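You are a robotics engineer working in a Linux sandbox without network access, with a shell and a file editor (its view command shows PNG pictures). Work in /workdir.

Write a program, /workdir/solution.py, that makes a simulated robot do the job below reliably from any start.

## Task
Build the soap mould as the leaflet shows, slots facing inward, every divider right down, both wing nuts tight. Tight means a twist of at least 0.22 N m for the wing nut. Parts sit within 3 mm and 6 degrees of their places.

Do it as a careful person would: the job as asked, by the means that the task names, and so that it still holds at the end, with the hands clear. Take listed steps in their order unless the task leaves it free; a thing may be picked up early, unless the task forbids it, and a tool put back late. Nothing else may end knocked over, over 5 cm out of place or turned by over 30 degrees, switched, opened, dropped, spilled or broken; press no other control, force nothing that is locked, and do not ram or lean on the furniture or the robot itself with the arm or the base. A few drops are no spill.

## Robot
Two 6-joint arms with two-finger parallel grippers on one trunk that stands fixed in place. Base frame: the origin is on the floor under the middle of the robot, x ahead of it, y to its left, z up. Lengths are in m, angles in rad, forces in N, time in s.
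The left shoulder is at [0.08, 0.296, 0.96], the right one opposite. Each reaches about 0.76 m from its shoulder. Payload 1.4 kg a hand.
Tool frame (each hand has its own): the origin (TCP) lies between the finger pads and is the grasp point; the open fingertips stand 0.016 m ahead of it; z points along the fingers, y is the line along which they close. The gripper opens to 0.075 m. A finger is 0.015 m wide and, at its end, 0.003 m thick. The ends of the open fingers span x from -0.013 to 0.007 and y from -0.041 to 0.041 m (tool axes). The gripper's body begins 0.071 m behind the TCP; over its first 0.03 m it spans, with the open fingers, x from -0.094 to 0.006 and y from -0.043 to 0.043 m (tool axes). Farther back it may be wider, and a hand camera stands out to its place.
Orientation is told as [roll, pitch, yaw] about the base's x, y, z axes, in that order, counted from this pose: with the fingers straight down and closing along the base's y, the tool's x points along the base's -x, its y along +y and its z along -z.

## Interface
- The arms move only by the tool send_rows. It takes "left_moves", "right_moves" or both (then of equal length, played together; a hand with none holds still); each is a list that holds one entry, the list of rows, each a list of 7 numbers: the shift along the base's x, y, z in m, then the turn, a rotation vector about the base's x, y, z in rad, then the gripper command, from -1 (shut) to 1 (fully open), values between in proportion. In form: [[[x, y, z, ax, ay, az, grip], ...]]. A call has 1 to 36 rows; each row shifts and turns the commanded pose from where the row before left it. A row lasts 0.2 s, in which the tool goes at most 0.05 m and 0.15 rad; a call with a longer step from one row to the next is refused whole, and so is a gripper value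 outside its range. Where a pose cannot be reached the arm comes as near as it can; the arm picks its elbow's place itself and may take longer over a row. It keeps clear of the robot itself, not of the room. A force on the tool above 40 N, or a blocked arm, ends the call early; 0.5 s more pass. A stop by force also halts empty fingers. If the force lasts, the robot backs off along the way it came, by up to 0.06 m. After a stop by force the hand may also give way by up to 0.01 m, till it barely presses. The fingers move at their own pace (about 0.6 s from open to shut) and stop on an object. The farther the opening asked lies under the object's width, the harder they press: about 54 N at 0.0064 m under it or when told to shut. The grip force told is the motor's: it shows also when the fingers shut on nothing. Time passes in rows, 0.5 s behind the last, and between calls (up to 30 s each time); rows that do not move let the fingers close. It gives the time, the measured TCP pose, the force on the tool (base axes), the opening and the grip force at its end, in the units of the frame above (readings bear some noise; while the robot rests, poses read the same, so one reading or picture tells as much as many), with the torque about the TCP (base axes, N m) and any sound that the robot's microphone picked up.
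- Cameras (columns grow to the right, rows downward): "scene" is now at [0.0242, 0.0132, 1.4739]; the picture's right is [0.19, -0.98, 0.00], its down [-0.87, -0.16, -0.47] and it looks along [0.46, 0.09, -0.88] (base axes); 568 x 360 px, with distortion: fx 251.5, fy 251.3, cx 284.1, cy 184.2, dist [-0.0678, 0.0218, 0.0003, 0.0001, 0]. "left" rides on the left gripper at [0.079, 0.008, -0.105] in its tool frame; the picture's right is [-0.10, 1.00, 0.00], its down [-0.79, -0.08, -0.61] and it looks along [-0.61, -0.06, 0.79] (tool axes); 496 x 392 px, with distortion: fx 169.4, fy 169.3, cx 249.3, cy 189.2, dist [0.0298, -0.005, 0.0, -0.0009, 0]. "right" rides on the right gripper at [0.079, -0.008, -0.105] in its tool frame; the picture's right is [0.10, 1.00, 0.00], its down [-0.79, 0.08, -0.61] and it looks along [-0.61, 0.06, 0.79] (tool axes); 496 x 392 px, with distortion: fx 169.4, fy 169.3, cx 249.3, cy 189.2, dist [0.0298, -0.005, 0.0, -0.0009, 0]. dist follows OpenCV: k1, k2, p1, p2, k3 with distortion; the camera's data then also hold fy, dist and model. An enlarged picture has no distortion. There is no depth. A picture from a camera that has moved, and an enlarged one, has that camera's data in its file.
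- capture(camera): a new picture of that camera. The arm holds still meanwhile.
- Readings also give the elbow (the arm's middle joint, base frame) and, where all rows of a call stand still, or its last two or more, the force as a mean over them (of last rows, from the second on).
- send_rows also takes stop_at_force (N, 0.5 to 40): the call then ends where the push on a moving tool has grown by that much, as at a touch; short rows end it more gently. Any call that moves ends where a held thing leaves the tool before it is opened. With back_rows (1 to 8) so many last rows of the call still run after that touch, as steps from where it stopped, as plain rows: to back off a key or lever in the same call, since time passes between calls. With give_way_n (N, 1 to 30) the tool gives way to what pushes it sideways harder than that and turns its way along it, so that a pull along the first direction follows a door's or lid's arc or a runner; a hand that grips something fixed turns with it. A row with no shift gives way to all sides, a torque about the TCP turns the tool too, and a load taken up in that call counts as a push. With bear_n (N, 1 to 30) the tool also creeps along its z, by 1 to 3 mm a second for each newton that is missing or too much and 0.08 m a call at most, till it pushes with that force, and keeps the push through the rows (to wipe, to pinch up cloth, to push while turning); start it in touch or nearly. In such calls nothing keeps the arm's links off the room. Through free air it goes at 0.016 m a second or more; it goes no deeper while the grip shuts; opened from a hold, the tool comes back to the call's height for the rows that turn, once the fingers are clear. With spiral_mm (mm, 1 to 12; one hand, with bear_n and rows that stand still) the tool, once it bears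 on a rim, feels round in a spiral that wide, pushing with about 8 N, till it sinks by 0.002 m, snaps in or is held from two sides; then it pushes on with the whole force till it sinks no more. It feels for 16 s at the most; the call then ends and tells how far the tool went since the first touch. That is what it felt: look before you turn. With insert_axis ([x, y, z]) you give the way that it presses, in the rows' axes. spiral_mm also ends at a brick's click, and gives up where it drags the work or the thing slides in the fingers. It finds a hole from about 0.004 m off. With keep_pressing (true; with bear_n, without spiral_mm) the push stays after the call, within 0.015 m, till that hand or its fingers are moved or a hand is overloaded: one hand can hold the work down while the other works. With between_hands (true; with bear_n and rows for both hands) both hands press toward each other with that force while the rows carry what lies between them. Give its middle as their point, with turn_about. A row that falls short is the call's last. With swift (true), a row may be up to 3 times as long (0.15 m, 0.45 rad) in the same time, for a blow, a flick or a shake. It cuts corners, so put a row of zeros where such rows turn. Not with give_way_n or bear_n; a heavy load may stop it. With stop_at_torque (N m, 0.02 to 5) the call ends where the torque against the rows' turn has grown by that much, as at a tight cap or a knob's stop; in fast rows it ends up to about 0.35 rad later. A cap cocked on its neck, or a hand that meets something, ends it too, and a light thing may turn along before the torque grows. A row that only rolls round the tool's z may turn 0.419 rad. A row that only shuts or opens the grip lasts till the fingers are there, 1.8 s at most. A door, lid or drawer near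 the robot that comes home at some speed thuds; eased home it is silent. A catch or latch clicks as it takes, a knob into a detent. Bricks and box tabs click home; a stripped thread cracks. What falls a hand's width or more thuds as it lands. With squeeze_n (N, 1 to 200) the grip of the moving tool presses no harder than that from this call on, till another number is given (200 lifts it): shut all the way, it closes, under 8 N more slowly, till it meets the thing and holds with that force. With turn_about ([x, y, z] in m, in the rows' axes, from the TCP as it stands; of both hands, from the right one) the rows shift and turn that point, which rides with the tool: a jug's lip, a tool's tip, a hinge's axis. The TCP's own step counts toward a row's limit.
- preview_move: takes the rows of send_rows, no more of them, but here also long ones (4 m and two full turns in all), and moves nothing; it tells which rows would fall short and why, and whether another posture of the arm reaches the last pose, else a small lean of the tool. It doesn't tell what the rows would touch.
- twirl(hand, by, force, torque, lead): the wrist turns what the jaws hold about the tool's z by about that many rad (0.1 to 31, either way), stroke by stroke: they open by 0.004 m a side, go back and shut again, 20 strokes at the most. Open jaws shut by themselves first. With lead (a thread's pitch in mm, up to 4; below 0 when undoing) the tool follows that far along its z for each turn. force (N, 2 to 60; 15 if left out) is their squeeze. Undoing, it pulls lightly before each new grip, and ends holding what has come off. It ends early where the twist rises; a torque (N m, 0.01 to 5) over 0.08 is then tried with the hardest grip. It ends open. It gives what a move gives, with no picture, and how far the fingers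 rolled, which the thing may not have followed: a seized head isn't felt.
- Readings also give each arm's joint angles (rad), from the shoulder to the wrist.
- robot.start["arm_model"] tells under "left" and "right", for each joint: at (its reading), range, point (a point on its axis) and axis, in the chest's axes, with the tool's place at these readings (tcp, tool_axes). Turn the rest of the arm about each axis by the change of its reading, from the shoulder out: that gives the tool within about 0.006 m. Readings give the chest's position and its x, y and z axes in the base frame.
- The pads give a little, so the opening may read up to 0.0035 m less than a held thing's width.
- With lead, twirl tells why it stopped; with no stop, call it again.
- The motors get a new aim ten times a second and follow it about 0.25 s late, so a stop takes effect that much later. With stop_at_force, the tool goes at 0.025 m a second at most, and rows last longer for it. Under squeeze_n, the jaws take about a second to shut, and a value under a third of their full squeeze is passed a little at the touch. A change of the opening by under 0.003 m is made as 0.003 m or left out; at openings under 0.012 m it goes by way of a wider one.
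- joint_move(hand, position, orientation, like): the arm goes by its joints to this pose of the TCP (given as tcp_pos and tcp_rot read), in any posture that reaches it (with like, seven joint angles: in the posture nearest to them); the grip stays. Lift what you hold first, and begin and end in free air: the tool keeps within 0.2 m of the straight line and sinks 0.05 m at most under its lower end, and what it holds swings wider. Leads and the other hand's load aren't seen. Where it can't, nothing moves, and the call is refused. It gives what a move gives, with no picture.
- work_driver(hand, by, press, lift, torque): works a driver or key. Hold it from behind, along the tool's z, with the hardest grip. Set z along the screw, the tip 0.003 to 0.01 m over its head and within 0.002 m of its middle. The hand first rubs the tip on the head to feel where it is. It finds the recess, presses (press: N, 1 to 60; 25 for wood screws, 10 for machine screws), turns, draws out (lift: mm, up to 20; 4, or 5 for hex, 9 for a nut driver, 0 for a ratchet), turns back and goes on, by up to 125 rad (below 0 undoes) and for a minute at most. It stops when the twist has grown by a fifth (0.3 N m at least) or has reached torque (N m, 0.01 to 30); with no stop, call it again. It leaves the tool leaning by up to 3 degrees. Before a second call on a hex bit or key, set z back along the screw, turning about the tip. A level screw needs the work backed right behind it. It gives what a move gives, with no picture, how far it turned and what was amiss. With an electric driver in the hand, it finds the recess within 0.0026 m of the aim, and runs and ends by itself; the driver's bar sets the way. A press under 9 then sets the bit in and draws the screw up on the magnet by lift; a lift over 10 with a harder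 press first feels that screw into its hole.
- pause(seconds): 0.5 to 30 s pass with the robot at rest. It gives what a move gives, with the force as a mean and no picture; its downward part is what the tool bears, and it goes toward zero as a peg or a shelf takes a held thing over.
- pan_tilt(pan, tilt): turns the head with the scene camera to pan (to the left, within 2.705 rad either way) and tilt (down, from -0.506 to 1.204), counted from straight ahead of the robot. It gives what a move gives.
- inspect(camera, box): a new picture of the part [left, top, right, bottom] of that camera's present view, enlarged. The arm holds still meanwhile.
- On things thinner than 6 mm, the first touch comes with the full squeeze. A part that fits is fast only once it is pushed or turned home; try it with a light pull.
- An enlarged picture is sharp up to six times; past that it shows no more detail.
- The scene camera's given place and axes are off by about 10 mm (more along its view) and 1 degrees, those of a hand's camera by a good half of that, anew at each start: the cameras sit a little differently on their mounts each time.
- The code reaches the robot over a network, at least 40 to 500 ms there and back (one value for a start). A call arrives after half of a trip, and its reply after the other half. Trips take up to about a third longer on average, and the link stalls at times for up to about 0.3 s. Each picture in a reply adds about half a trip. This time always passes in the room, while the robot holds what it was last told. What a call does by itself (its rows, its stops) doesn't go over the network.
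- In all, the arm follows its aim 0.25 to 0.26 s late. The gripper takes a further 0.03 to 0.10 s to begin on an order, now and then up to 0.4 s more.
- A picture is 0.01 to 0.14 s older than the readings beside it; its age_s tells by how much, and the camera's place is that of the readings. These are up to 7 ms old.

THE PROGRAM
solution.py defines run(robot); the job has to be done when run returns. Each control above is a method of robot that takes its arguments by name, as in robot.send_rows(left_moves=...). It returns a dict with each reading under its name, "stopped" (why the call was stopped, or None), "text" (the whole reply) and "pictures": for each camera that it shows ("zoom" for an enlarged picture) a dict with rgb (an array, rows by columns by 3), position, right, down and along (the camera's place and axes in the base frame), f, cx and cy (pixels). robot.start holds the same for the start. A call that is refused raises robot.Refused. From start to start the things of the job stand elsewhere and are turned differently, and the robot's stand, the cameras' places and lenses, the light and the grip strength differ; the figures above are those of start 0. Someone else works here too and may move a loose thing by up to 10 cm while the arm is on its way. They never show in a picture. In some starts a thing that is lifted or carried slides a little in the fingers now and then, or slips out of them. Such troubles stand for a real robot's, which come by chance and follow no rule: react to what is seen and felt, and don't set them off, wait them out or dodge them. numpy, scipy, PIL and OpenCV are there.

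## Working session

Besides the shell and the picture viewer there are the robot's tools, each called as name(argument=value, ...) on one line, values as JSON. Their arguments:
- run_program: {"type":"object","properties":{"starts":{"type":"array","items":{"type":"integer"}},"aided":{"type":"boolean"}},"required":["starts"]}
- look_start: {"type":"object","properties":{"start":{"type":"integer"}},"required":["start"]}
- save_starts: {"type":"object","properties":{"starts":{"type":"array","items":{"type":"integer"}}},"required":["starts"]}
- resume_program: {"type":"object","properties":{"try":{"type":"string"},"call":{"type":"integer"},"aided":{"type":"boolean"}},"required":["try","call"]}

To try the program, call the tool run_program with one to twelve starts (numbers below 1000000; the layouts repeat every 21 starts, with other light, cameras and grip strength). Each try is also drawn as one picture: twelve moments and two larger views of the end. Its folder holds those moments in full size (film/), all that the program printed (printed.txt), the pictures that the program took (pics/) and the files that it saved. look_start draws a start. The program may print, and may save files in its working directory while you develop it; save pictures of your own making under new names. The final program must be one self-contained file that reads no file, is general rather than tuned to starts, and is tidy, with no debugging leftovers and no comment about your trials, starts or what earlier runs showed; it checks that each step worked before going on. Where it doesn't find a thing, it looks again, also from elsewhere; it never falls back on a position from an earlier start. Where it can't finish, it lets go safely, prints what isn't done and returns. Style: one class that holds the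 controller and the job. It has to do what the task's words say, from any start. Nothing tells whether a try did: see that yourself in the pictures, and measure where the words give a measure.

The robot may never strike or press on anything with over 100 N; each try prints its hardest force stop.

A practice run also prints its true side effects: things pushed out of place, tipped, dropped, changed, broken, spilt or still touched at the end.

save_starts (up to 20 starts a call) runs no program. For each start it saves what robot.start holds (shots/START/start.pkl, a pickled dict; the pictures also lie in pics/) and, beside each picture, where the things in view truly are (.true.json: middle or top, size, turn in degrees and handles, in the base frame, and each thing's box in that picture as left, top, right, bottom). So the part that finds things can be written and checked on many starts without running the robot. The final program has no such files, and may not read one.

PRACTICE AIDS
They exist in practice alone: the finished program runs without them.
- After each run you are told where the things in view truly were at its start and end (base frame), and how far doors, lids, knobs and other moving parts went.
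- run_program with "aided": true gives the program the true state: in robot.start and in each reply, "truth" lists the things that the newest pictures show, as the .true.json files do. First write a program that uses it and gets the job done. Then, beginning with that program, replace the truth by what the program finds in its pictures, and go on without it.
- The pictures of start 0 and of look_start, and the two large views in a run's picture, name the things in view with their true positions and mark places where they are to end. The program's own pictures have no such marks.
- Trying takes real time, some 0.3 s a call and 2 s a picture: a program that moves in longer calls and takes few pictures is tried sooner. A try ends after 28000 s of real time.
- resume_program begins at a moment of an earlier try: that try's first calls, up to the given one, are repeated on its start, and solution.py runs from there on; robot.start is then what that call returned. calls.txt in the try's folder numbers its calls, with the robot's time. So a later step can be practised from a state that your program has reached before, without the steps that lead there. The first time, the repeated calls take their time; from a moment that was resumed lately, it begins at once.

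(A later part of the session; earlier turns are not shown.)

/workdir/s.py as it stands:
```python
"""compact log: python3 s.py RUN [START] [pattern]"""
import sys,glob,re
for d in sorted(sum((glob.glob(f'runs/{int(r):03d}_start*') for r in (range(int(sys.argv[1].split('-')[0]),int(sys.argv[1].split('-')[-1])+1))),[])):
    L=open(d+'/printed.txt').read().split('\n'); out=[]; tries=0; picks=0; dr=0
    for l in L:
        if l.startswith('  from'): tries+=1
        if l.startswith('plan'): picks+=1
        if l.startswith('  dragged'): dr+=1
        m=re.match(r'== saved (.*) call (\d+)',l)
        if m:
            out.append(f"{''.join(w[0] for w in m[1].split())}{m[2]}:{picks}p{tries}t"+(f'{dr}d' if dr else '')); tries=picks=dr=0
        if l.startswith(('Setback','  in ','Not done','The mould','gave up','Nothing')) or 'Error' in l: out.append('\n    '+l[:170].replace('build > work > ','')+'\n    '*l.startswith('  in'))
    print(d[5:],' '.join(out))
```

run_program(starts=[21,22,23,24,26,28,29,31,32,34,38,40], aided=false)

```text
start 21: the program ran to its end; ended at 2049 s after 944 calls; force stops 0; side effects: none; picture: runs/047_start21/film.png
truly, at the start (base frame, m): mould base middle [0.509, 0.13, 0.784], turned -90.0 degrees; long mould side middle [0.327, 0.382, 0.764], turned 92.0 degrees; short mould end middle [0.462, 0.316, 0.76], turned -31.0 degrees; clamp bar middle [0.351, 0.126, 0.748], turned 139.0 degrees; long mould side middle [0.65, 0.533, 0.764], turned 178.0 degrees; short mould end middle [0.625, 0.277, 0.76], turned -76.0 degrees; clamp bar middle [0.539, 0.411, 0.748], turned 6.0 degrees; long divider middle [0.584, -0.161, 0.764], turned -58.0 degrees; cross divider middle [0.498, -0.215, 0.773], turned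 -58.0 degrees; cross divider middle [0.526, -0.197, 0.773], turned -58.0 degrees; cross divider middle [0.555, -0.179, 0.773], turned -58.0 degrees; wing nut middle [0.384, 0.007, 0.747], turned 160.0 degrees; wing nut middle [0.429, -0.157, 0.747], turned -32.0 degrees; divider block middle [0.541, -0.188, 0.747], turned -58.0 degrees
truly, at the end (base frame, m): mould base middle [0.358, 0.034, 0.784], turned -88.0 degrees; long mould side middle [0.305, 0.031, 0.778], turned -87.0 degrees; short mould end middle [0.362, -0.058, 0.782], turned 3.0 degrees; clamp bar middle [0.353, 0.144, 0.804], turned 93.0 degrees; long mould side middle [0.411, 0.036, 0.778], turned 92.0 degrees; short mould end middle [0.354, 0.126, 0.782], turned -177.0 degrees; clamp bar middle [0.364, -0.076, 0.804], turned -87.0 degrees; long divider middle [0.358, 0.033, 0.78], turned 93.0 degrees; cross divider middle [0.356, 0.078, 0.789], turned 3.0 degrees; cross divider middle [0.359, 0.034, 0.789], turned -177.0 degrees; cross divider middle [0.361, -0.011, 0.789], turned -177.0 degrees; wing nut middle [0.363, -0.076, 0.822], turned -106.0 degrees; wing nut middle [0.353, 0.143, 0.822], turned 154.0 degrees; divider block middle [0.538, -0.19, 0.747], turned -59.0 degrees
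0/0 0.00/0 1.00/21 0.96/128 0.00/0 0.00/0 0.82/96 0.00/0 0.63/114 shift [-0.8 -0.6 -0.4] fix [-0.  0.  0.]
  nut 0.0 [  0.   -0.1   1.    0.1  -0.  -88.5] [-0.1  0.2 -1.6 -0.  -0.   0.1] width 0.0138
  twist 42 0.077 friction 0.08 lag 1.4
  twist 34 0.087 friction 0.08 lag 1.4
  twist 26 0.15 friction 0.08 lag 1.5
  twist 18 0.217 friction 0.08 lag 1.9
  twist 10 0.237 friction 0.08 lag 2.0
  twist 2 0.167 friction 0.08 lag 2.0
  twist -6 0.317 friction 0.08 lag 2.4
#209 look l BASE z1.7 0.64/197 1.00/42 0.86/71 0.50/64 0.72/65 0.93/181 0.96/53 0.62/158 0.96/160 0.72/86 0.96/32 0.61/103 0.26/28 0.19/35 shift [-1.6  0.1 -0.4] fix [ 0. -0. -0.] held [-0.1 -0.2  0.   0.   0.  -0. ]
  twist -14 0.37 friction 0.08 lag 2.6
#210 look l BASE z1.7 0.57/196 1.00/10 0.77/52 0.00/49 0.65/67 0.95/181 0.94/67 0.96/188 0.94/114 0.80/65 0.93/33 0.95/82 0.16/20 0.21/41 shift [ 0.3 -0.1 -0.3] fix [ 0. -0.  0.] held [ 0.1  0.   0.  -0.   0.   0.1]
== saved wing nut call 943 t 2046.0
The mould is built.

start 22: the program ran to its end; ended at 2378 s after 1075 calls; force stops 0; side effects: none; picture: runs/047_start22/film.png
truly, at the start (base frame, m): mould base middle [0.51, -0.091, 0.784], turned -113.0 degrees; long mould side middle [0.313, 0.275, 0.764], turned -84.0 degrees; short mould end middle [0.439, 0.193, 0.76], turned 66.0 degrees; clamp bar middle [0.296, -0.113, 0.748], turned 33.0 degrees; long mould side middle [0.37, 0.213, 0.764], turned 84.0 degrees; short mould end middle [0.457, 0.092, 0.76], turned 173.0 degrees; clamp bar middle [0.496, 0.324, 0.748], turned -39.0 degrees; long divider middle [0.396, -0.409, 0.764], turned -120.0 degrees; cross divider middle [0.308, -0.357, 0.773], turned -120.0 degrees; cross divider middle [0.337, -0.374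, 0.773], turned -120.0 degrees; cross divider middle [0.367, -0.391, 0.773], turned -120.0 degrees; wing nut middle [0.297, -0.27, 0.747], turned 98.0 degrees; wing nut middle [0.297, -0.505, 0.747], turned -168.0 degrees; divider block middle [0.352, -0.383, 0.747], turned -120.0 degrees
truly, at the end (base frame, m): mould base middle [0.363, -0.033, 0.784], turned -92.0 degrees; long mould side middle [0.31, -0.032, 0.778], turned -91.0 degrees; short mould end middle [0.361, -0.126, 0.782], turned -2.0 degrees; clamp bar middle [0.36, -0.144, 0.804], turned 89.0 degrees; long mould side middle [0.417, -0.034, 0.778], turned 88.0 degrees; short mould end middle [0.366, 0.058, 0.782], turned 178.0 degrees; clamp bar middle [0.366, 0.076, 0.804], turned -91.0 degrees; long divider middle [0.364, -0.033, 0.78], turned -92.0 degrees; cross divider middle [0.365, 0.011, 0.789], turned 179.0 degrees; cross divider middle [0.364, -0.033, 0.789], turned 179.0 degrees; cross divider middle [0.362, -0.078, 0.789], turned 179.0 degrees; wing nut middle [0.36, -0.143, 0.822], turned 60.0 degrees; wing nut middle [0.366, 0.077, 0.822], turned 0.0 degrees; divider block middle [0.351, -0.382, 0.747], turned -121.0 degrees
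/0 0.00/0 0.74/125 shift [-0.6 -0.3 -0. ] fix [ 0. -0. -0.]
  nut 0.11 [  0.2  -0.    1.2   0.    0.  -88.2] [-0.8 -0.3 -1.4  0.2 -0.2 -0.1] width 0.0138
#244 look l NUT z4.2 0.00/27 1.00/15 0.00/0 0.00/0 0.00/0 0.75/11 0.00/0 0.00/0 0.96/125 0.61/81 0.00/0 0.00/0 0.65/111 shift [ 0.1 -0.  -0. ] fix [ 0. -0. -0.]
  nut 0.0 [  0.2  -0.1   1.   -0.    0.  -87.6] [-0.6  0.  -0.9 -0.   0.1 -0.2] width 0.0138
  twist 72 0.06 friction 0.07 lag 2.1
  twist 64 0.087 friction 0.07 lag 2.5
  twist 56 0.153 friction 0.07 lag 2.6
  twist 48 0.197 friction 0.07 lag 2.6
  twist 40 0.21 friction 0.07 lag 2.9
  twist 32 0.187 friction 0.07 lag 2.5
  twist 24 0.203 friction 0.07 lag 2.7
  twist 16 0.38 friction 0.07 lag 2.9
#245 look l BASE z1.7 0.78/240 0.91/74 0.89/117 0.93/115 0.85/104 0.98/146 0.93/165 0.93/174 0.00/121 0.96/43 0.79/110 0.94/148 0.26/14 0.28/56 shift [-0.3  2.  -1.7] fix [ 0.1 -0.  -0. ] held [-0.1 -0.   0.   0.1 -0.  -0.1]
== saved wing nut call 1074 t 2375.0
The mould is built.

start 23: the program did not end by itself; ended at 108 s after 81 calls; force stops 0; side effects: none; picture: runs/047_start23/film.png
truly, at the start (base frame, m): mould base middle [0.484, 0.043, 0.784], turned -67.0 degrees; long mould side middle [0.331, 0.45, 0.764], turned -87.0 degrees; short mould end middle [0.461, 0.245, 0.76], turned 172.0 degrees; clamp bar middle [0.296, 0.04, 0.748], turned -28.0 degrees; long mould side middle [0.375, 0.37, 0.764], turned 90.0 degrees; short mould end middle [0.531, 0.402, 0.76], turned 175.0 degrees; clamp bar middle [0.483, 0.304, 0.748], turned 89.0 degrees; long divider middle [0.531, -0.248, 0.764], turned -106.0 degrees; cross divider middle [0.433, -0.22, 0.773], turned -106.0 degrees; cross divider middle [0.466, -0.229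, 0.773], turned -106.0 degrees; cross divider middle [0.498, -0.238, 0.773], turned -106.0 degrees; wing nut middle [0.322, -0.099, 0.747], turned 31.0 degrees; wing nut middle [0.363, -0.262, 0.747], turned -178.0 degrees; divider block middle [0.482, -0.234, 0.747], turned -106.0 degrees
truly, at the end (base frame, m): mould base middle [0.484, 0.043, 0.784], turned -67.0 degrees; long mould side middle [0.331, 0.45, 0.764], turned -87.0 degrees; short mould end middle [0.461, 0.245, 0.76], turned 172.0 degrees; clamp bar middle [0.296, 0.04, 0.748], turned -28.0 degrees; long mould side middle [0.375, 0.37, 0.764], turned 90.0 degrees; short mould end middle [0.531, 0.402, 0.76], turned 175.0 degrees; clamp bar middle [0.483, 0.304, 0.748], turned 89.0 degrees; long divider middle [0.531, -0.248, 0.764], turned -106.0 degrees; cross divider middle [0.433, -0.22, 0.773], turned -106.0 degrees; cross divider middle [0.466, -0.229, 0.773], turned -106.0 degrees; cross divider middle [0.498, -0.238, 0.773], turned -106.0 degrees; wing nut middle [0.322, -0.099, 0.747], turned 31.0 degrees; wing nut middle [0.363, -0.262, 0.747], turned -178.0 degrees; divider block middle [0.482, -0.234, 0.747], turned -106.0 degrees
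cal 12 [485.97  39.94] 112.23644716265642 [0.34 0.35 0.65 0.24 0.42 0.4 ] [[-1.03 -0.01 -0.51 -0.64  1.85 -0.52  0.03 -0.08 -0.12 -0.02 -0.41  0.  ]
 [-0.23  0.32 -0.5   0.75 -0.68  0.86 -0.17  0.07  0.02 -0.    0.32  0.  ]]
edge [ 213.92 -574.66] -0.6962526890364475 leaflet [778. 116.] -98.0
located divider block [0.4] [ 481.02 -240.06  740.  ] -106
  scores [442. 113.]
#1 choose r BLOCK z2.2 0.63/86 0.97/223 0.96/177 0.91/176 0.98/177 shift [-0.4  2.5  0.1] fix [ 1.6  0.4 -0.1]
  scores [458. 458. 122. 122.]
#2 choose r BLOCK z2.5 0.67/86 0.97/223 0.96/183 0.94/183 0.97/181 shift [-1.5 -0.1 -0.1] fix [ 0.7  0.1 -0.1]
  lead inf
located long side [0.64 0.21 0.21] [338. 452. 740.] -88
  scores [ 168.   75.  -40.  -43. -107. -107.]
#3 choose l SIDE z2.0 0.83/266 shift [-1.1 -0.4  0.3] fix [ 0.6 -0.2  0.1]
  scores [167. 166.  95.  95.  93.  93.  90.  88.]
#4 choose l SIDE z1.7 0.82/264 shift [-0.1 -0.1  0. ] fix [-0.  -0.1  0.1]
  lead 95.11929040610954
located long side [0.61 0.32 0.29] [378. 372. 740.] 91
  scores [268. 157.   2. -13. -31. -39.]
#5 choose l SIDE z2.1 0.94/469 shift [ 1.5 -2.6 -1.7] fix [ 1.4 -0.4 -0.1]
  scores [272. 272. 161. 161. 111. 110. 110. 110.]
#6 choose l SIDE z1.8 0.96/471 shift [ 0.  -0.1  0.1] fix [ 0.1 -0.1 -0. ]
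  lead 110.55696096998264
located clamp bar [0.88 0.64 0.83] [298.  40. 740.] 62
  scores [107.  83.   2.]
#7 choose l BAR z3.2 0.61/189 shift [-0.1 -1.9 -0.5] fix [-0.2  0.  -0. ]
  scores [111.  75.  68.  66.  65.  63.  47.  45.]
#8 choose l BAR z2.6 0.64/193 shift [-0.1 -0.   0. ] fix [-0. -0.  0.]
  lead inf

start 24: the program did not end by itself; ended at 107 s after 69 calls; force stops 0; side effects: none; picture: runs/047_start24/film.png
truly, at the start (base frame, m): mould base middle [0.559, 0.067, 0.784], turned 100.0 degrees; long mould side middle [0.349, 0.492, 0.764], turned 87.0 degrees; short mould end middle [0.513, 0.309, 0.76], turned -157.0 degrees; clamp bar middle [0.367, 0.098, 0.748], turned -18.0 degrees; long mould side middle [0.405, 0.33, 0.764], turned -83.0 degrees; short mould end middle [0.624, 0.283, 0.76], turned -60.0 degrees; clamp bar middle [0.559, 0.426, 0.748], turned -13.0 degrees; long divider middle [0.578, -0.242, 0.764], turned -64.0 degrees; cross divider middle [0.486, -0.286, 0.773], turned -64.0 degrees; cross divider middle [0.517, -0.272, 0.773], turned -64.0 degrees; cross divider middle [0.547, -0.257, 0.773], turned -64.0 degrees; wing nut middle [0.415, -0.088, 0.747], turned -81.0 degrees; wing nut middle [0.335, -0.309, 0.747], turned -109.0 degrees; divider block middle [0.532, -0.264, 0.747], turned -64.0 degrees
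truly, at the end (base frame, m): mould base middle [0.559, 0.067, 0.784], turned 100.0 degrees; long mould side middle [0.349, 0.492, 0.764], turned 87.0 degrees; clamp bar middle [0.367, 0.098, 0.748], turned -18.0 degrees; long mould side middle [0.405, 0.33, 0.764], turned -83.0 degrees; short mould end middle [0.624, 0.283, 0.76], turned -60.0 degrees; clamp bar middle [0.559, 0.426, 0.748], turned -13.0 degrees; long divider middle [0.578, -0.242, 0.764], turned -64.0 degrees; cross divider middle [0.486, -0.286, 0.773], turned -64.0 degrees; cross divider middle [0.517, -0.272, 0.773], turned -64.0 degrees; cross divider middle [0.547, -0.257, 0.773], turned -64.0 degrees; wing nut middle [0.415, -0.088, 0.747], turned -81.0 degrees; wing nut middle [0.335, -0.309, 0.747], turned -109.0 degrees; divider block middle [0.532, -0.264, 0.747], turned -64.0 degrees
cal 12 [559.26  82.66] 101.93204453197092 [0.64 0.66 0.71 0.32 0.77 0.67] [[ 1.78  1.6  -2.69  4.24  1.05  0.64 -0.32 -0.    0.19 -0.11 -0.35  0.01]
 [ 0.99  0.2  -0.65 -1.43  1.08  1.5  -0.13  0.03  0.11  0.02 -0.3   0.02]]

start 26: the program ran to its end; ended at 2386 s after 1061 calls; force stops 0; side effects: none; picture: runs/047_start26/film.png
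truly, at the start (base frame, m): mould base middle [0.494, -0.119, 0.784], turned 94.0 degrees; long mould side middle [0.315, 0.237, 0.764], turned 81.0 degrees; short mould end middle [0.503, 0.114, 0.76], turned -91.0 degrees; clamp bar middle [0.329, -0.003, 0.748], turned 149.0 degrees; long mould side middle [0.401, 0.253, 0.764], turned -109.0 degrees; short mould end middle [0.632, 0.16, 0.76], turned -51.0 degrees; clamp bar middle [0.588, 0.327, 0.748], turned -25.0 degrees; long divider middle [0.531, -0.419, 0.764], turned -104.0 degrees; cross divider middle [0.432, -0.395, 0.773], turned -104.0 degrees; cross divider middle [0.465, -0.403, 0.773], turned -104.0 degrees; cross divider middle [0.498, -0.411, 0.773], turned -104.0 degrees; wing nut middle [0.318, -0.158, 0.747], turned -92.0 degrees; wing nut middle [0.314, -0.296, 0.747], turned 149.0 degrees; divider block middle [0.482, -0.407, 0.747], turned -104.0 degrees
truly, at the end (base frame, m): mould base middle [0.359, -0.051, 0.784], turned 85.0 degrees; long mould side middle [0.412, -0.056, 0.778], turned 86.0 degrees; short mould end middle [0.366, 0.041, 0.782], turned 176.0 degrees; clamp bar middle [0.368, 0.058, 0.804], turned 86.0 degrees; long mould side middle [0.306, -0.047, 0.778], turned -95.0 degrees; short mould end middle [0.352, -0.143, 0.782], turned -4.0 degrees; clamp bar middle [0.35, -0.161, 0.804], turned 86.0 degrees; long divider middle [0.359, -0.051, 0.78], turned 85.0 degrees; cross divider middle [0.362, -0.007, 0.789], turned -4.0 degrees; cross divider middle [0.358, -0.051, 0.789], turned -4.0 degrees; cross divider middle [0.355, -0.096, 0.789], turned 176.0 degrees; wing nut middle [0.368, 0.058, 0.822], turned -152.0 degrees; wing nut middle [0.35, -0.161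, 0.822], turned -123.0 degrees; divider block middle [0.479, -0.407, 0.747], turned -104.0 degrees
 -0.1 -89.4] [ 0.3  0.1 -3.1  0.2 -0.1  0.1] width 0.0138
  twist 90 0.13 friction 0.07 lag 2.1
  twist 82 0.233 friction 0.07 lag 2.5
  twist 74 0.297 friction 0.07 lag 2.6
#232 look l BASE z1.5 1.00/92 0.89/64 0.81/87 0.79/112 0.84/150 0.85/75 0.98/153 0.96/134 0.00/0 1.00/2 1.00/115 0.64/62 0.00/0 0.59/44 shift [-1.7  0.5 -0.6] fix [ 0.1 -0.  -0. ] held [-0.4  0.  -0.  -0.1 -0.   0.6]
  twist 66 0.333 friction 0.07 lag 2.8
#233 look l BASE z1.5 0.92/85 0.97/68 0.86/116 0.75/108 0.94/141 0.81/90 0.95/170 0.00/97 0.00/0 0.00/0 0.91/114 0.53/58 0.00/0 0.25/29 shift [ 0.  -0.2  0. ] fix [ 0. -0. -0.] held [-0.5 -0.2 -0.  -0.   0.   0. ]
  twist 58 0.21 friction 0.07 lag 2.6
  twist 50 0.373 friction 0.07 lag 2.8
#234 look l BASE z1.6 1.00/191 0.98/84 0.89/118 0.93/120 0.88/137 0.92/113 0.92/146 0.59/93 0.95/62 1.00/75 0.91/84 0.71/100 0.00/0 0.17/30 shift [ 0.3  0.1 -0.4] fix [ 0.1 -0.  -0. ] held [-0.2  0.7 -0.  -0.3 -0.   0.3]
== saved wing nut call 1060 t 2382.3
The mould is built.

start 28: the program ran to its end; ended at 2136 s after 987 calls; force stops 0; side effects: none; picture: runs/047_start28/film.png
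truly, at the start (base frame, m): mould base middle [0.531, -0.055, 0.784], turned -100.0 degrees; long mould side middle [0.323, 0.32, 0.764], turned 102.0 degrees; short mould end middle [0.477, 0.233, 0.76], turned 35.0 degrees; clamp bar middle [0.358, -0.087, 0.748], turned 19.0 degrees; long mould side middle [0.557, 0.165, 0.764], turned 1.0 degrees; short mould end middle [0.327, 0.076, 0.76], turned 48.0 degrees; clamp bar middle [0.6, 0.273, 0.748], turned 174.0 degrees; long divider middle [0.572, -0.316, 0.764], turned -74.0 degrees; cross divider middle [0.474, -0.344, 0.773], turned -74.0 degrees; cross divider middle [0.507, -0.335, 0.773], turned -74.0 degrees; cross divider middle [0.539, -0.325, 0.773], turned -74.0 degrees; wing nut middle [0.366, -0.386, 0.747], turned 176.0 degrees; wing nut middle [0.371, -0.504, 0.747], turned -147.0 degrees; divider block middle [0.523, -0.33, 0.747], turned -74.0 degrees
truly, at the end (base frame, m): mould base middle [0.36, -0.022, 0.784], turned -97.0 degrees; long mould side middle [0.412, -0.029, 0.778], turned 83.0 degrees; short mould end middle [0.348, -0.113, 0.782], turned -7.0 degrees; clamp bar middle [0.345, -0.132, 0.804], turned -97.0 degrees; long mould side middle [0.307, -0.016, 0.778], turned -97.0 degrees; short mould end middle [0.371, 0.069, 0.782], turned 173.0 degrees; clamp bar middle [0.373, 0.087, 0.804], turned -97.0 degrees; long divider middle [0.359, -0.023, 0.78], turned 82.0 degrees; cross divider middle [0.365, 0.022, 0.789], turned -8.0 degrees; cross divider middle [0.359, -0.022, 0.789], turned -7.0 degrees; cross divider middle [0.353, -0.066, 0.789], turned 172.0 degrees; wing nut middle [0.345, -0.131, 0.822], turned 68.0 degrees; wing nut middle [0.374, 0.087, 0.822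], turned 52.0 degrees; divider block middle [0.521, -0.33, 0.747], turned -74.0 degrees
x [ 0. -0.  0.]
  nut 0.0 [  0.2   0.    1.1  -0.   -0.  -77. ] [ 1.6 -0.3 -1.5 -0.1  0.  -0.1] width 0.0139
  twist 102 0.267 friction 0.07 lag 2.6
#207 look l BASE z1.4 0.07/79 0.90/54 0.00/0 0.85/77 0.76/89 0.98/120 1.00/68 0.00/0 0.99/189 0.86/120 0.00/0 0.93/92 0.00/0 0.60/27 shift [-2.  -0.8 -0.8] fix [ 0. -0. -0.] held [-1.   0.3 -0.  -0.1 -0.   0. ]
  twist 94 0.203 friction 0.07 lag 2.3
  twist 86 0.18 friction 0.07 lag 1.9
  twist 78 0.313 friction 0.07 lag 2.9
#208 look l BASE z1.5 1.00/97 0.88/75 0.91/73 0.84/107 0.78/124 0.98/138 0.96/58 0.00/0 0.98/161 0.97/133 0.00/0 0.59/86 0.00/0 0.04/17 shift [ 0.4 -0.3 -1.5] fix [ 0. -0. -0.] held [ 0.6  0.1  0.  -0.1  0.   0. ]
  twist 70 0.383 friction 0.07 lag 3.2
#209 look l BASE z1.4 0.97/97 0.94/68 0.85/95 0.82/109 0.72/117 0.98/155 0.76/66 0.00/0 1.00/142 0.92/130 0.50/4 0.54/77 0.00/0 0.00/12 shift [ 5.  -1.7 -3.4] fix [ 0. -0. -0.] held [ 0.5 -0.   0.   0.   0.   0.1]
== saved wing nut call 986 t 2133.3
The mould is built.

start 29: the program ran to its end; ended at 2152 s after 1102 calls; force stops 0; side effects: none; picture: runs/047_start29/film.png
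truly, at the start (base frame, m): mould base middle [0.466, 0.127, 0.784], turned 90.0 degrees; long mould side middle [0.327, 0.284, 0.764], turned -106.0 degrees; short mould end middle [0.657, 0.478, 0.76], turned -177.0 degrees; clamp bar middle [0.303, 0.009, 0.748], turned 176.0 degrees; long mould side middle [0.41, 0.407, 0.764], turned 86.0 degrees; short mould end middle [0.512, 0.337, 0.76], turned -178.0 degrees; clamp bar middle [0.649, 0.369, 0.748], turned -16.0 degrees; long divider middle [0.604, -0.189, 0.764], turned -123.0 degrees; cross divider middle [0.518, -0.134, 0.773], turned -123.0 degrees; cross divider middle [0.546, -0.152, 0.773], turned -123.0 degrees; cross divider middle [0.575, -0.171, 0.773], turned -123.0 degrees; wing nut middle [0.398, -0.089, 0.747], turned 40.0 degrees; wing nut middle [0.42, -0.218, 0.747], turned 72.0 degrees
truly, at the end (base frame, m): mould base middle [0.351, 0.011, 0.784], turned 85.0 degrees; long mould side middle [0.404, 0.006, 0.778], turned 85.0 degrees; short mould end middle [0.344, -0.081, 0.782], turned -5.0 degrees; clamp bar middle [0.342, -0.1, 0.804], turned 86.0 degrees; long mould side middle [0.298, 0.015, 0.778], turned -95.0 degrees; short mould end middle [0.36, 0.102, 0.782], turned 175.0 degrees; clamp bar middle [0.361, 0.119, 0.804], turned -95.0 degrees; long divider middle [0.352, 0.01, 0.78], turned -95.0 degrees; cross divider middle [0.356, 0.055, 0.789], turned 175.0 degrees; cross divider middle [0.352, 0.01, 0.789], turned 175.0 degrees; cross divider middle [0.348, -0.034, 0.789], turned 175.0 degrees; wing nut middle [0.342, -0.099, 0.822], turned -113.0 degrees; wing nut middle [0.361, 0.12, 0.822], turned -19.0 degrees
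1 0.88/12 0.00/0 0.00/0 0.00/0 1.00/19 0.00/1 0.00/0 1.00/141 0.80/103 0.00/0 0.51/107 0.00/0 shift [-0.2 -0.2 -0.1] fix [ 0.  0. -0.]
  nut 0.0 [  0.   -0.1   1.    0.   -0.  -89.7] [-0.1 -0.4 -2.2 -0.1 -0.1  0.4] width 0.0137
  twist 43 0.107 friction 0.07 lag 1.3
  twist 35 0.127 friction 0.07 lag 1.4
  twist 27 0.16 friction 0.07 lag 1.6
  twist 19 0.25 friction 0.07 lag 1.9
#240 look l BASE z1.8 0.93/215 0.95/82 0.92/120 0.82/116 0.90/140 1.00/167 0.94/165 0.96/174 0.76/120 0.80/42 0.93/129 0.41/45 0.82/138 0.69/62 shift [-2.1 -0.7 -0.4] fix [ 0.1 -0.  -0. ] held [-0.7  0.4 -0.  -0.1  0.   0.4]
  twist 11 0.23 friction 0.07 lag 1.8
  twist 3 0.15 friction 0.07 lag 1.7
  twist -5 0.35 friction 0.07 lag 2.4
#241 look l BASE z1.8 0.65/202 1.00/69 0.84/110 0.80/107 0.88/109 0.98/101 0.92/173 0.92/214 0.93/175 1.00/46 0.81/117 0.16/27 0.90/139 0.21/38 shift [ 0.2 -0.2 -0.1] fix [ 0. -0. -0.] held [ 0.8  0.   0.  -0.1 -0.  -0.1]
== saved wing nut call 1101 t 2149.3
The mould is built.

start 31: the program ran to its end; ended at 2328 s after 1131 calls; force stops 0; side effects: none; picture: runs/047_start31/film.png
truly, at the start (base frame, m): mould base middle [0.465, -0.114, 0.784], turned -92.0 degrees; long mould side middle [0.467, 0.287, 0.764], turned -94.0 degrees; short mould end middle [0.691, 0.075, 0.76], turned -113.0 degrees; clamp bar middle [0.421, 0.14, 0.748], turned -175.0 degrees; long mould side middle [0.532, 0.237, 0.764], turned 95.0 degrees; short mould end middle [0.405, 0.301, 0.76], turned 65.0 degrees; clamp bar middle [0.685, 0.204, 0.748], turned 48.0 degrees; long divider middle [0.685, -0.37, 0.764], turned -96.0 degrees; cross divider middle [0.584, -0.359, 0.773], turned -96.0 degrees; cross divider middle [0.618, -0.363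, 0.773], turned -96.0 degrees; cross divider middle [0.652, -0.366, 0.773], turned -96.0 degrees; wing nut middle [0.5, -0.374, 0.747], turned -165.0 degrees; wing nut middle [0.514, -0.502, 0.747], turned 151.0 degrees; divider block middle [0.635, -0.364, 0.747], turned -96.0 degrees
truly, at the end (base frame, m): mould base middle [0.524, 0.021, 0.784], turned -44.0 degrees; long mould side middle [0.487, -0.017, 0.778], turned -44.0 degrees; short mould end middle [0.59, -0.043, 0.782], turned 46.0 degrees; clamp bar middle [0.444, 0.099, 0.804], turned -43.0 degrees; long mould side middle [0.56, 0.06, 0.778], turned 136.0 degrees; short mould end middle [0.457, 0.086, 0.782], turned -134.0 degrees; clamp bar middle [0.602, -0.055, 0.804], turned 136.0 degrees; long divider middle [0.524, 0.022, 0.78], turned 136.0 degrees; cross divider middle [0.492, 0.053, 0.789], turned 46.0 degrees; cross divider middle [0.524, 0.022, 0.789], turned 46.0 degrees; cross divider middle [0.556, -0.009, 0.789], turned 46.0 degrees; wing nut middle [0.602, -0.055, 0.822], turned -75.0 degrees; wing nut middle [0.445, 0.098, 0.822], turned 95.0 degrees
.44/60 0.98/163 0.96/55 1.00/167 0.89/162 1.00/44 0.12/74 0.84/117 0.88/100 0.57/29 shift [-0.7  0.8 -0.3] fix [ 0.1 -0.  -0. ] held [-1.2  0.6 -0.  -0.3 -0.   0.1]
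  twist -57 0.27 friction 0.08 lag 2.3
#243 look l BASE z1.7 0.93/337 1.00/47 0.91/104 0.30/98 0.56/66 0.98/142 0.95/91 1.00/161 0.95/205 1.00/54 0.17/79 0.78/114 0.80/110 0.23/29 shift [ 0.2 -0.1 -0.1] fix [ 0. -0. -0.] held [-0.1 -0.5  0.   0.1  0.   0.3]
  twist -65 0.267 friction 0.08 lag 2.4
#244 look l BASE z1.8 0.95/285 0.97/47 0.83/109 0.28/82 0.75/81 0.94/150 0.96/115 0.00/115 0.94/173 0.86/73 0.60/99 0.75/111 0.66/95 0.18/27 shift [ 0.3 -0.1  0. ] fix [-0.  0.  0.] held [ 1.   0.6  0.  -0.1  0.   0.1]
  twist -73 0.447 friction 0.08 lag 3.2
#245 look l BASE z1.7 0.94/299 0.97/50 0.81/107 0.41/90 0.72/84 1.00/154 0.92/114 0.50/109 0.94/172 0.93/84 0.83/112 0.80/125 0.70/96 0.22/24 shift [-4.  -6.1 -4.2] fix [ 0. -0.  0.] held [ 0.5  0.3 -0.  -0.1  0.   0.1]
== saved wing nut call 1130 t 2323.1
The mould is built.

start 32: the program ran to its end; ended at 2574 s after 1345 calls; force stops 0; side effects: none; picture: runs/047_start32/film.png
truly, at the start (base frame, m): mould base middle [0.653, 0.064, 0.784], turned -85.0 degrees; long mould side middle [0.422, 0.389, 0.764], turned -79.0 degrees; short mould end middle [0.497, 0.231, 0.76], turned -5.0 degrees; clamp bar middle [0.399, 0.089, 0.748], turned -12.0 degrees; long mould side middle [0.547, 0.456, 0.764], turned 81.0 degrees; short mould end middle [0.474, 0.014, 0.76], turned 106.0 degrees; clamp bar middle [0.711, 0.338, 0.748], turned 164.0 degrees; long divider middle [0.558, -0.214, 0.764], turned -66.0 degrees; cross divider middle [0.464, -0.254, 0.773], turned -66.0 degrees; cross divider middle [0.495, -0.241, 0.773], turned -66.0 degrees; cross divider middle [0.526, -0.227, 0.773], turned -66.0 degrees; wing nut middle [0.397, -0.149, 0.747], turned -10.0 degrees; wing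 nut middle [0.4, -0.288, 0.747], turned 117.0 degrees; divider block middle [0.511, -0.234, 0.747], turned -66.0 degrees
truly, at the end (base frame, m): mould base middle [0.457, 0.005, 0.784], turned -95.0 degrees; long mould side middle [0.404, 0.009, 0.778], turned -95.0 degrees; short mould end middle [0.449, -0.087, 0.782], turned -4.0 degrees; clamp bar middle [0.447, -0.105, 0.804], turned -94.0 degrees; long mould side middle [0.51, 0.001, 0.778], turned 85.0 degrees; short mould end middle [0.465, 0.096, 0.782], turned 175.0 degrees; clamp bar middle [0.466, 0.114, 0.804], turned 86.0 degrees; long divider middle [0.457, 0.005, 0.78], turned 85.0 degrees; cross divider middle [0.461, 0.049, 0.789], turned -4.0 degrees; cross divider middle [0.457, 0.005, 0.789], turned -5.0 degrees; cross divider middle [0.453, -0.04, 0.789], turned -4.0 degrees; wing nut middle [0.466, 0.114, 0.822], turned -117.0 degrees; wing nut middle [0.447, -0.105, 0.822], turned 60.0 degrees; divider block middle [0.507, -0.238, 0.747], turned -64.0 degrees
1 friction 0.07 lag 2.1
  twist -83 0.197 friction 0.07 lag 2.0
#286 look l NUT z4.4 0.00/29 0.88/12 0.00/0 0.00/0 0.00/0 1.00/10 0.00/1 0.00/0 0.94/122 0.83/109 0.00/0 0.00/0 0.52/130 shift [ 0.3 -0.2  0.1] fix [ 0. -0. -0.]
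  nut 0.0 [  0.2  -0.2   0.9   0.    0.  -76. ] [-0.1  0.6 -1.8  0.  -0.   0. ] width 0.0139
  twist 103 0.223 friction 0.07 lag 2.2
  twist 95 0.143 friction 0.07 lag 2.1
  twist 87 0.2 friction 0.07 lag 2.2
  twist 79 0.337 friction 0.07 lag 3.1
#287 look l BASE z1.4 1.00/136 0.91/60 1.00/27 0.90/99 0.94/133 0.98/132 0.95/60 0.00/0 0.98/174 0.84/119 0.00/0 0.00/0 0.73/102 0.08/17 shift [-2.6 -1.7 -1.4] fix [ 0. -0. -0.] held [-0.5  0.1 -0.  -0.   0.   0.1]
  twist 71 0.47 friction 0.07 lag 3.4
#288 look l BASE z1.4 1.00/87 0.95/70 0.93/46 0.90/104 0.91/131 0.98/139 1.00/57 0.00/0 0.98/169 0.83/124 0.00/0 0.00/0 0.67/111 0.08/18 shift [ 1.6  0.1 -2.1] fix [ 0. -0. -0.] held [ 0.1  0.1 -0.  -0.1  0.   0. ]
== saved wing nut call 1344 t 2571.1
The mould is built.

start 34: the program ran to its end; ended at 1968 s after 974 calls; force stops 0; side effects: mould bar is still touched; picture: runs/047_start34/film.png
truly, at the start (base frame, m): mould base middle [0.496, 0.146, 0.784], turned 9.0 degrees; long mould side middle [0.426, 0.417, 0.764], turned 99.0 degrees; short mould end middle [0.629, 0.326, 0.76], turned -73.0 degrees; clamp bar middle [0.627, 0.01, 0.748], turned -95.0 degrees; long mould side middle [0.507, 0.504, 0.764], turned 87.0 degrees; short mould end middle [0.686, 0.53, 0.76], turned -101.0 degrees; clamp bar middle [0.571, 0.456, 0.748], turned -178.0 degrees; long divider middle [0.563, -0.114, 0.764], turned -64.0 degrees; cross divider middle [0.472, -0.159, 0.773], turned -64.0 degrees; cross divider middle [0.502, -0.144, 0.773], turned -64.0 degrees; cross divider middle [0.533, -0.129, 0.773], turned -64.0 degrees; wing nut middle [0.363, -0.077, 0.747], turned 27.0 degrees; wing nut middle [0.373, -0.213, 0.747], turned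 78.0 degrees; divider block middle [0.518, -0.137, 0.747], turned -64.0 degrees
truly, at the end (base frame, m): mould base middle [0.493, -0.013, 0.784], turned -4.0 degrees; long mould side middle [0.497, 0.039, 0.778], turned 176.0 degrees; short mould end middle [0.402, -0.007, 0.782], turned -94.0 degrees; clamp bar middle [0.383, -0.005, 0.804], turned 166.0 degrees; long mould side middle [0.49, -0.066, 0.778], turned -4.0 degrees; short mould end middle [0.586, -0.019, 0.782], turned 87.0 degrees; clamp bar middle [0.604, -0.021, 0.804], turned 176.0 degrees; long divider middle [0.494, -0.014, 0.78], turned -4.0 degrees; cross divider middle [0.538, -0.016, 0.789], turned 86.0 degrees; cross divider middle [0.494, -0.013, 0.789], turned -94.0 degrees; cross divider middle [0.45, -0.01, 0.789], turned -93.0 degrees; wing nut middle [0.383, -0.006, 0.822], turned -126.0 degrees; divider block middle [0.512, -0.148, 0.747], turned -67.0 degrees
 z4.4 0.52/115 shift [-0.8 -0.6 33.9] fix [-1.  -0.  -0.1]
  scores [38. 38. 38. 38.]
#216 choose r NUT z6.0 0.41/115 shift [-0.4  0.1 -0.1] fix [-0.5 -0.  -0.1]
  lead inf
== saved stock call 956 t 1926.8
#217 look r BASE z1.6 0.78/142 0.91/81 0.85/121 0.97/117 0.93/122 0.96/187 0.81/68 0.20/67 1.00/4 0.75/71 1.00/37 0.82/161 shift [0.2 0.6 0.4] fix [ 2.3  0.1 -0.3]
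#218 look r BASE z1.6 0.53/96 0.85/58 0.94/126 0.93/104 0.96/62 0.97/129 0.67/54 0.17/45 0.00/0 0.57/91 0.00/0 0.86/159 shift [ 1.   0.5 -0.1] fix [-1.3 -0.1  0. ]
  bar felt [ 6.5 -3.2 -0.3  0.2  1.2 -0.2] [ 0.1 -0.1  6.9]
#219 look r NUT z4.3 0.13/32 0.83/7 0.75/13 0.00/0 0.00/0 0.89/31 1.00/4 0.00/25 0.00/0 0.93/43 0.00/0 0.61/100 shift [-2.5  0.3  0.2] fix [-0. -0.  0.]
  nut 0.0 [  -0.7    0.8    1.1    0.5   -0.1 -152.3] [ 2.5  1.6  5.1  0.4  0.7 -4. ] width 0.0171
Setback: the jaws did not shut on the wing nut.
  in Runti build > work > fasten > take_nut call 974 t 1968.3
== saved trouble call 974 t 1968.3
gave up

start 38: the program ran to its end; ended at 2182 s after 1052 calls; force stops 0; side effects: none; picture: runs/047_start38/film.png
truly, at the start (base frame, m): mould base middle [0.536, -0.064, 0.784], turned -95.0 degrees; long mould side middle [0.319, 0.219, 0.764], turned 104.0 degrees; short mould end middle [0.481, 0.375, 0.76], turned 79.0 degrees; clamp bar middle [0.338, -0.104, 0.748], turned 13.0 degrees; long mould side middle [0.413, 0.275, 0.764], turned 85.0 degrees; short mould end middle [0.55, 0.124, 0.76], turned 30.0 degrees; clamp bar middle [0.707, 0.195, 0.748], turned 165.0 degrees; long divider middle [0.614, -0.374, 0.764], turned -117.0 degrees; cross divider middle [0.524, -0.327, 0.773], turned -117.0 degrees; cross divider middle [0.554, -0.343, 0.773], turned -117.0 degrees; cross divider middle [0.584, -0.358, 0.773], turned -117.0 degrees; wing nut middle [0.383, -0.23, 0.747], turned 127.0 degrees; wing nut middle [0.341, -0.329, 0.747], turned 82.0 degrees
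truly, at the end (base frame, m): mould base middle [0.374, -0.02, 0.784], turned -89.0 degrees; long mould side middle [0.427, -0.02, 0.778], turned 91.0 degrees; short mould end middle [0.376, -0.113, 0.782], turned 1.0 degrees; clamp bar middle [0.376, -0.13, 0.804], turned -88.0 degrees; long mould side middle [0.32, -0.022, 0.778], turned -89.0 degrees; short mould end middle [0.372, 0.071, 0.782], turned -179.0 degrees; clamp bar middle [0.371, 0.089, 0.804], turned 92.0 degrees; long divider middle [0.374, -0.021, 0.78], turned -89.0 degrees; cross divider middle [0.373, 0.024, 0.789], turned -179.0 degrees; cross divider middle [0.374, -0.02, 0.789], turned 1.0 degrees; cross divider middle [0.375, -0.065, 0.789], turned 1.0 degrees; wing nut middle [0.371, 0.09, 0.822], turned -27.0 degrees; wing nut middle [0.376, -0.13, 0.822], turned 64.0 degrees; divider block middle [0.567, -0.349, 0.747], turned -117.0 degrees
.80/19 0.00/0 0.00/0 0.98/123 0.84/95 0.00/0 0.65/99 0.00/0 shift [ 0.  -0.   0.1] fix [ 0.  0. -0.]
  nut 0.0 [  0.2  -0.1   0.9  -0.1  -0.  -89.4] [-0.3 -0.1 -0.5  0.1 -0.   0.1] width 0.0136
  twist 42 0.093 friction 0.07 lag 2.1
  twist 34 0.137 friction 0.07 lag 2.3
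  twist 26 0.193 friction 0.07 lag 2.2
  twist 18 0.227 friction 0.07 lag 2.5
  twist 10 0.227 friction 0.07 lag 2.5
  twist 2 0.193 friction 0.07 lag 2.3
  twist -6 0.317 friction 0.07 lag 3.0
#231 look l BASE z1.7 0.61/187 0.97/53 0.84/54 0.22/87 0.40/54 1.00/44 0.95/170 0.94/137 0.30/69 0.96/32 0.86/59 0.23/12 0.41/66 0.22/40 shift [ 0.1  2.3 -0.5] fix [ 0.1 -0.  -0. ] held [-0.2 -0.1  0.  -0.  -0.  -0.1]
  twist -14 0.423 friction 0.07 lag 3.6
#232 look l BASE z1.7 0.51/201 0.93/36 0.92/66 0.00/64 0.40/65 0.93/54 0.96/179 0.95/105 0.18/75 0.96/32 0.57/39 0.18/12 0.58/97 0.29/40 shift [-0.   0.3 -0.1] fix [ 0.1 -0.  -0. ] held [ 0.1  0.1  0.  -0.1 -0.   0.1]
== saved wing nut call 1051 t 2178.3
The mould is built.

start 40: the program ran to its end; ended at 1966 s after 1007 calls; force stops 0; side effects: none; picture: runs/047_start40/film.png
truly, at the start (base frame, m): mould base middle [0.51, 0.016, 0.784], turned -90.0 degrees; long mould side middle [0.55, 0.499, 0.764], turned 163.0 degrees; short mould end middle [0.592, 0.252, 0.76], turned -59.0 degrees; clamp bar middle [0.343, 0.203, 0.748], turned 107.0 degrees; long mould side middle [0.458, 0.317, 0.764], turned 93.0 degrees; short mould end middle [0.319, 0.34, 0.76], turned -137.0 degrees; clamp bar middle [0.699, 0.34, 0.748], turned 44.0 degrees; long divider middle [0.519, -0.288, 0.764], turned -70.0 degrees; cross divider middle [0.423, -0.323, 0.773], turned -70.0 degrees; cross divider middle [0.455, -0.311, 0.773], turned -70.0 degrees; cross divider middle [0.487, -0.3, 0.773], turned -70.0 degrees; wing nut middle [0.361, -0.016, 0.747], turned 110.0 degrees; wing nut middle [0.334, -0.2, 0.747], turned 157.0 degrees; divider block middle [0.471, -0.306, 0.747], turned -70.0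 degrees
truly, at the end (base frame, m): mould base middle [0.359, 0.002, 0.784], turned -94.0 degrees; long mould side middle [0.306, 0.005, 0.778], turned -94.0 degrees; short mould end middle [0.353, -0.09, 0.782], turned -4.0 degrees; clamp bar middle [0.367, 0.111, 0.804], turned 87.0 degrees; long mould side middle [0.413, -0.001, 0.778], turned 86.0 degrees; short mould end middle [0.366, 0.093, 0.782], turned 176.0 degrees; clamp bar middle [0.352, -0.108, 0.804], turned 87.0 degrees; long divider middle [0.36, 0.002, 0.78], turned 86.0 degrees; cross divider middle [0.364, 0.046, 0.789], turned -4.0 degrees; cross divider middle [0.36, 0.002, 0.789], turned -4.0 degrees; cross divider middle [0.356, -0.043, 0.789], turned -4.0 degrees; wing nut middle [0.367, 0.112, 0.822], turned 159.0 degrees; wing nut middle [0.352, -0.108, 0.822], turned 65.0 degrees; divider block middle [0.468, -0.307, 0.747], turned -70.0 degrees
 0.0136
  twist 44 0.067 friction 0.06 lag 1.6
  twist 36 0.137 friction 0.06 lag 1.8
  twist 28 0.173 friction 0.06 lag 2.0
  twist 20 0.263 friction 0.06 lag 2.2
#227 look l BASE z1.8 0.94/289 0.93/71 0.92/117 0.60/103 0.88/137 0.94/157 0.93/154 0.38/60 0.93/155 0.89/80 0.98/119 0.26/33 0.78/119 0.56/67 shift [-2.5  0.5 -0.6] fix [ 0.1 -0.  -0. ] held [-1.4  1.  -0.1 -0.5 -0.   0.2]
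  twist 12 0.267 friction 0.06 lag 2.2
#228 look l BASE z1.8 0.76/230 0.95/68 0.89/117 0.53/96 0.77/95 0.96/154 0.94/134 0.00/120 0.92/161 0.96/46 0.90/112 0.25/29 0.92/116 0.27/36 shift [ 0.3 -0.5  0.1] fix [ 0. -0. -0.] held [ 0.1  0.4 -0.  -0.2 -0.   0.2]
  twist 4 0.213 friction 0.06 lag 2.2
  twist -4 0.347 friction 0.06 lag 2.5
#229 look l BASE z1.7 0.61/186 0.94/54 0.92/90 0.22/80 0.64/77 0.95/173 0.96/48 0.71/160 0.95/179 0.93/35 0.58/100 0.28/24 0.96/112 0.08/38 shift [ 0.3  0.1 -0.2] fix [-0.  0.  0.] held [ 0.1  0.3 -0.  -0.1 -0.   0.1]
== saved wing nut call 1006 t 1963.0
The mould is built.
```

```bash
cd /workdir; dmesg 2>/dev/null | grep -i -E 'kill|oom' | tail -5; free -m; tail -3 runs/047_start23/calls.txt runs/047_start24/calls.txt; python3 s.py 47; grep -H '^edge' runs/047*/printed.txt
```

```text
               total        used        free      shared  buff/cache   available
Mem:            3984         379        2852          13         998        3605
Swap:              0           0           0
047_start21 s96:0p0t b254:4p0t6d ls283:1p1t ls314:1p1t se343:1p1t se375:1p1t ld406:1p1t cd436:1p1t cd466:1p1t cd496:1p1t cb528:1p1t cb559:1p1t wn731:1p1t wn943:2p1t 
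    The mould is built.
047_start22 s99:0p0t 
    Setback: the clamp bar is no longer in its place. 
      in Runti bring_base > set_aside > fetch > pick > approach call 122 t 231.9
     t122:2p0t s186:0p0t b288:2p0t5d ls326:1p2t ls359:1p1t se416:1p4t se474:2p2t ld503:1p1t cd532:1p1t cd564:1p1t cd594:1p1t cb625:1p1t cb666:1p2t wn860:2p1t wn1074:2p1t 
    The mould is built.
047_start23 
047_start24 
047_start26 s99:0p0t b240:4p0t5d ls276:1p2t ls314:1p2t se344:1p1t se411:2p3t ld443:1p1t cd474:1p1t cd506:1p1t cd546:1p2t cb576:1p1t cb628:2p1t wn856:3p1t wn1060:1p1t 
    The mould is built.
047_start28 s99:0p0t b222:2p0t6d ls262:1p2t ls294:1p1t se323:1p1t se354:1p1t ld383:1p1t cd410:1p1t cd444:1p1t cd475:1p1t cb505:1p1t cb537:1p1t wn736:2p1t wn986:2p1t 
    The mould is built.
047_start29 s97:0p0t b276:5p0t6d ls306:1p1t ls338:1p1t se370:1p1t se421:2p1t ld452:1p1t cd486:1p1t cd519:1p1t cd550:1p1t 
    Setback: the clamp bar is no longer in its place. 
      in Runti fit_in > fetch > pick > approach call 553 t 926.5
     t553:1p0t s604:0p0t cb644:1p2t cb695:2p1t wn884:1p1t wn1101:2p1t 
    The mould is built.
047_start31 s97:0p0t b189:2p0t4d ls218:1p1t ls251:1p1t se282:1p1t se314:1p1t ld368:1p1t2d cd399:1p1t cd431:1p1t cd488:1p1t2d cb516:1p1t cb566:2p1t 
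    Setback: the wing nut is no longer in its place. 
      in Runti fasten > start_nut > set_aside > fetch > pick > approach call 569 t 1034.9
     t569:1p0t s612:0p0t wn819:2p1t 
    Setback: the jaws did not shut on the wing nut. 
      in Runti fasten > take_nut call 1054 t 2207.3
     t1054:2p4t s1091:0p0t wn1130:0p0t 
    The mould is built.
047_start32 s102:0p0t b242:3p0t6d ls278:1p2t ls309:1p1t se337:1p1t se376:1p2t ld406:1p1t cd436:1p1t cd464:1p1t cd493:1p1t 
    Setback: the clamp bar slipped out of the jaws. 
      in Runti fit_in > fetch > pick > slide > glide > send call 501 t 838.9
     t501:1p0t s552:0p0t cb579:1p1t cb652:2p2t1d 
    Setback: the wing nut slipped out of the jaws. 
      in Runti fasten > start_nut > set_aside > fetch > put_down > travel > glide > send call 664 t 1096.0
     t664:1p0t s707:0p0t wn908:2p1t 
    Setback: the wing nut would not go in. 
      in Runti fasten > start_nut > lower call 1011 t 1839.0
     t1011:1p9t 
    Setback: the wing nut did not stay as it was set down. 
      in Runti recover > free_hands > lay_down > put_down call 1023 t 1861.0
     t1023:0p0t s1063:0p0t wn1344:2p2t 
    The mould is built.
047_start34 s101:0p0t b214:1p0t7d ls245:1p1t ls295:2p1t se326:1p1t se359:1p1t ld391:1p1t cd424:1p1t cd454:1p1t cd488:1p1t cb529:1p2t cb576:2p1t 
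    Setback: the jaws did not shut on the wing nut. 
      in Runti fasten > take_nut call 742 t 1559.6
     t742:2p1t s782:0p0t 
    Setback: the jaws did not shut on the wing nut. 
      in Runti fasten > take_nut call 800 t 1662.6
     t800:0p0t s840:0p0t 
    Setback: the jaws did not shut on the wing nut. 
      in Runti fasten > take_nut call 858 t 1764.0
     t858:0p0t s898:0p0t 
    Setback: the jaws did not shut on the wing nut. 
      in Runti fasten > take_nut call 916 t 1866.2
     t916:0p0t s956:0p0t 
    Setback: the jaws did not shut on the wing nut. 
      in Runti fasten > take_nut call 974 t 1968.3
     t974:0p0t 
    gave up
047_start38 s98:0p0t b253:3p0t7d ls291:1p2t ls321:1p1t se351:1p1t se381:1p1t ld412:1p1t cd444:1p1t cd476:1p1t cd509:1p1t cb548:1p2t cb614:1p1t2d wn819:2p1t wn1051:3p1t 
    The mould is built.
047_start40 s97:0p0t b217:2p0t6d ls246:1p1t ls294:2p1t se324:1p1t se362:1p2t ld391:1p1t cd420:1p1t cd452:1p1t cd481:1p1t cb511:1p1t cb593:3p3t1d wn819:3p1t wn1006:1p1t 
    The mould is built.
runs/047_start21/printed.txt:edge [ 266. -532.] 0.0 leaflet [794.  14.] -101.0
runs/047_start22/printed.txt:edge [ 184.51 -687.15] -2.7881322969307196 leaflet [770. -54.] -99.0
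runs/047_start23/printed.txt:edge [ 213.92 -574.66] -0.6962526890364475 leaflet [778. 116.] -98.0
runs/047_start26/printed.txt:edge [ 214. -692.] 0.0 leaflet [ 754. -194.] -83.0
runs/047_start28/printed.txt:edge [ 268. -670.] 0.0 leaflet [836. -12.] -87.0
runs/047_start29/printed.txt:edge [ 268. -520.] 0.0 leaflet [818. 168.] -88.0
runs/047_start31/printed.txt:edge [ 372. -680.] 0.0 leaflet [ 832. -194.] -92.0
runs/047_start32/printed.txt:edge [ 374.19 -561.86] 0.7957747154594774 leaflet [924.  18.] -89.0
runs/047_start34/printed.txt:edge [ 334. -470.] 0.0 leaflet [862.  46.] -97.00000000000001
runs/047_start38/printed.txt:edge [ 261.87 -668.23] -0.7252630318111694 leaflet [ 788. -140.] -89.0
runs/047_start40/printed.txt:edge [ 272. -620.] 0.0 leaflet [734. -52.] -88.0tail: option used in invalid context -- 3
```

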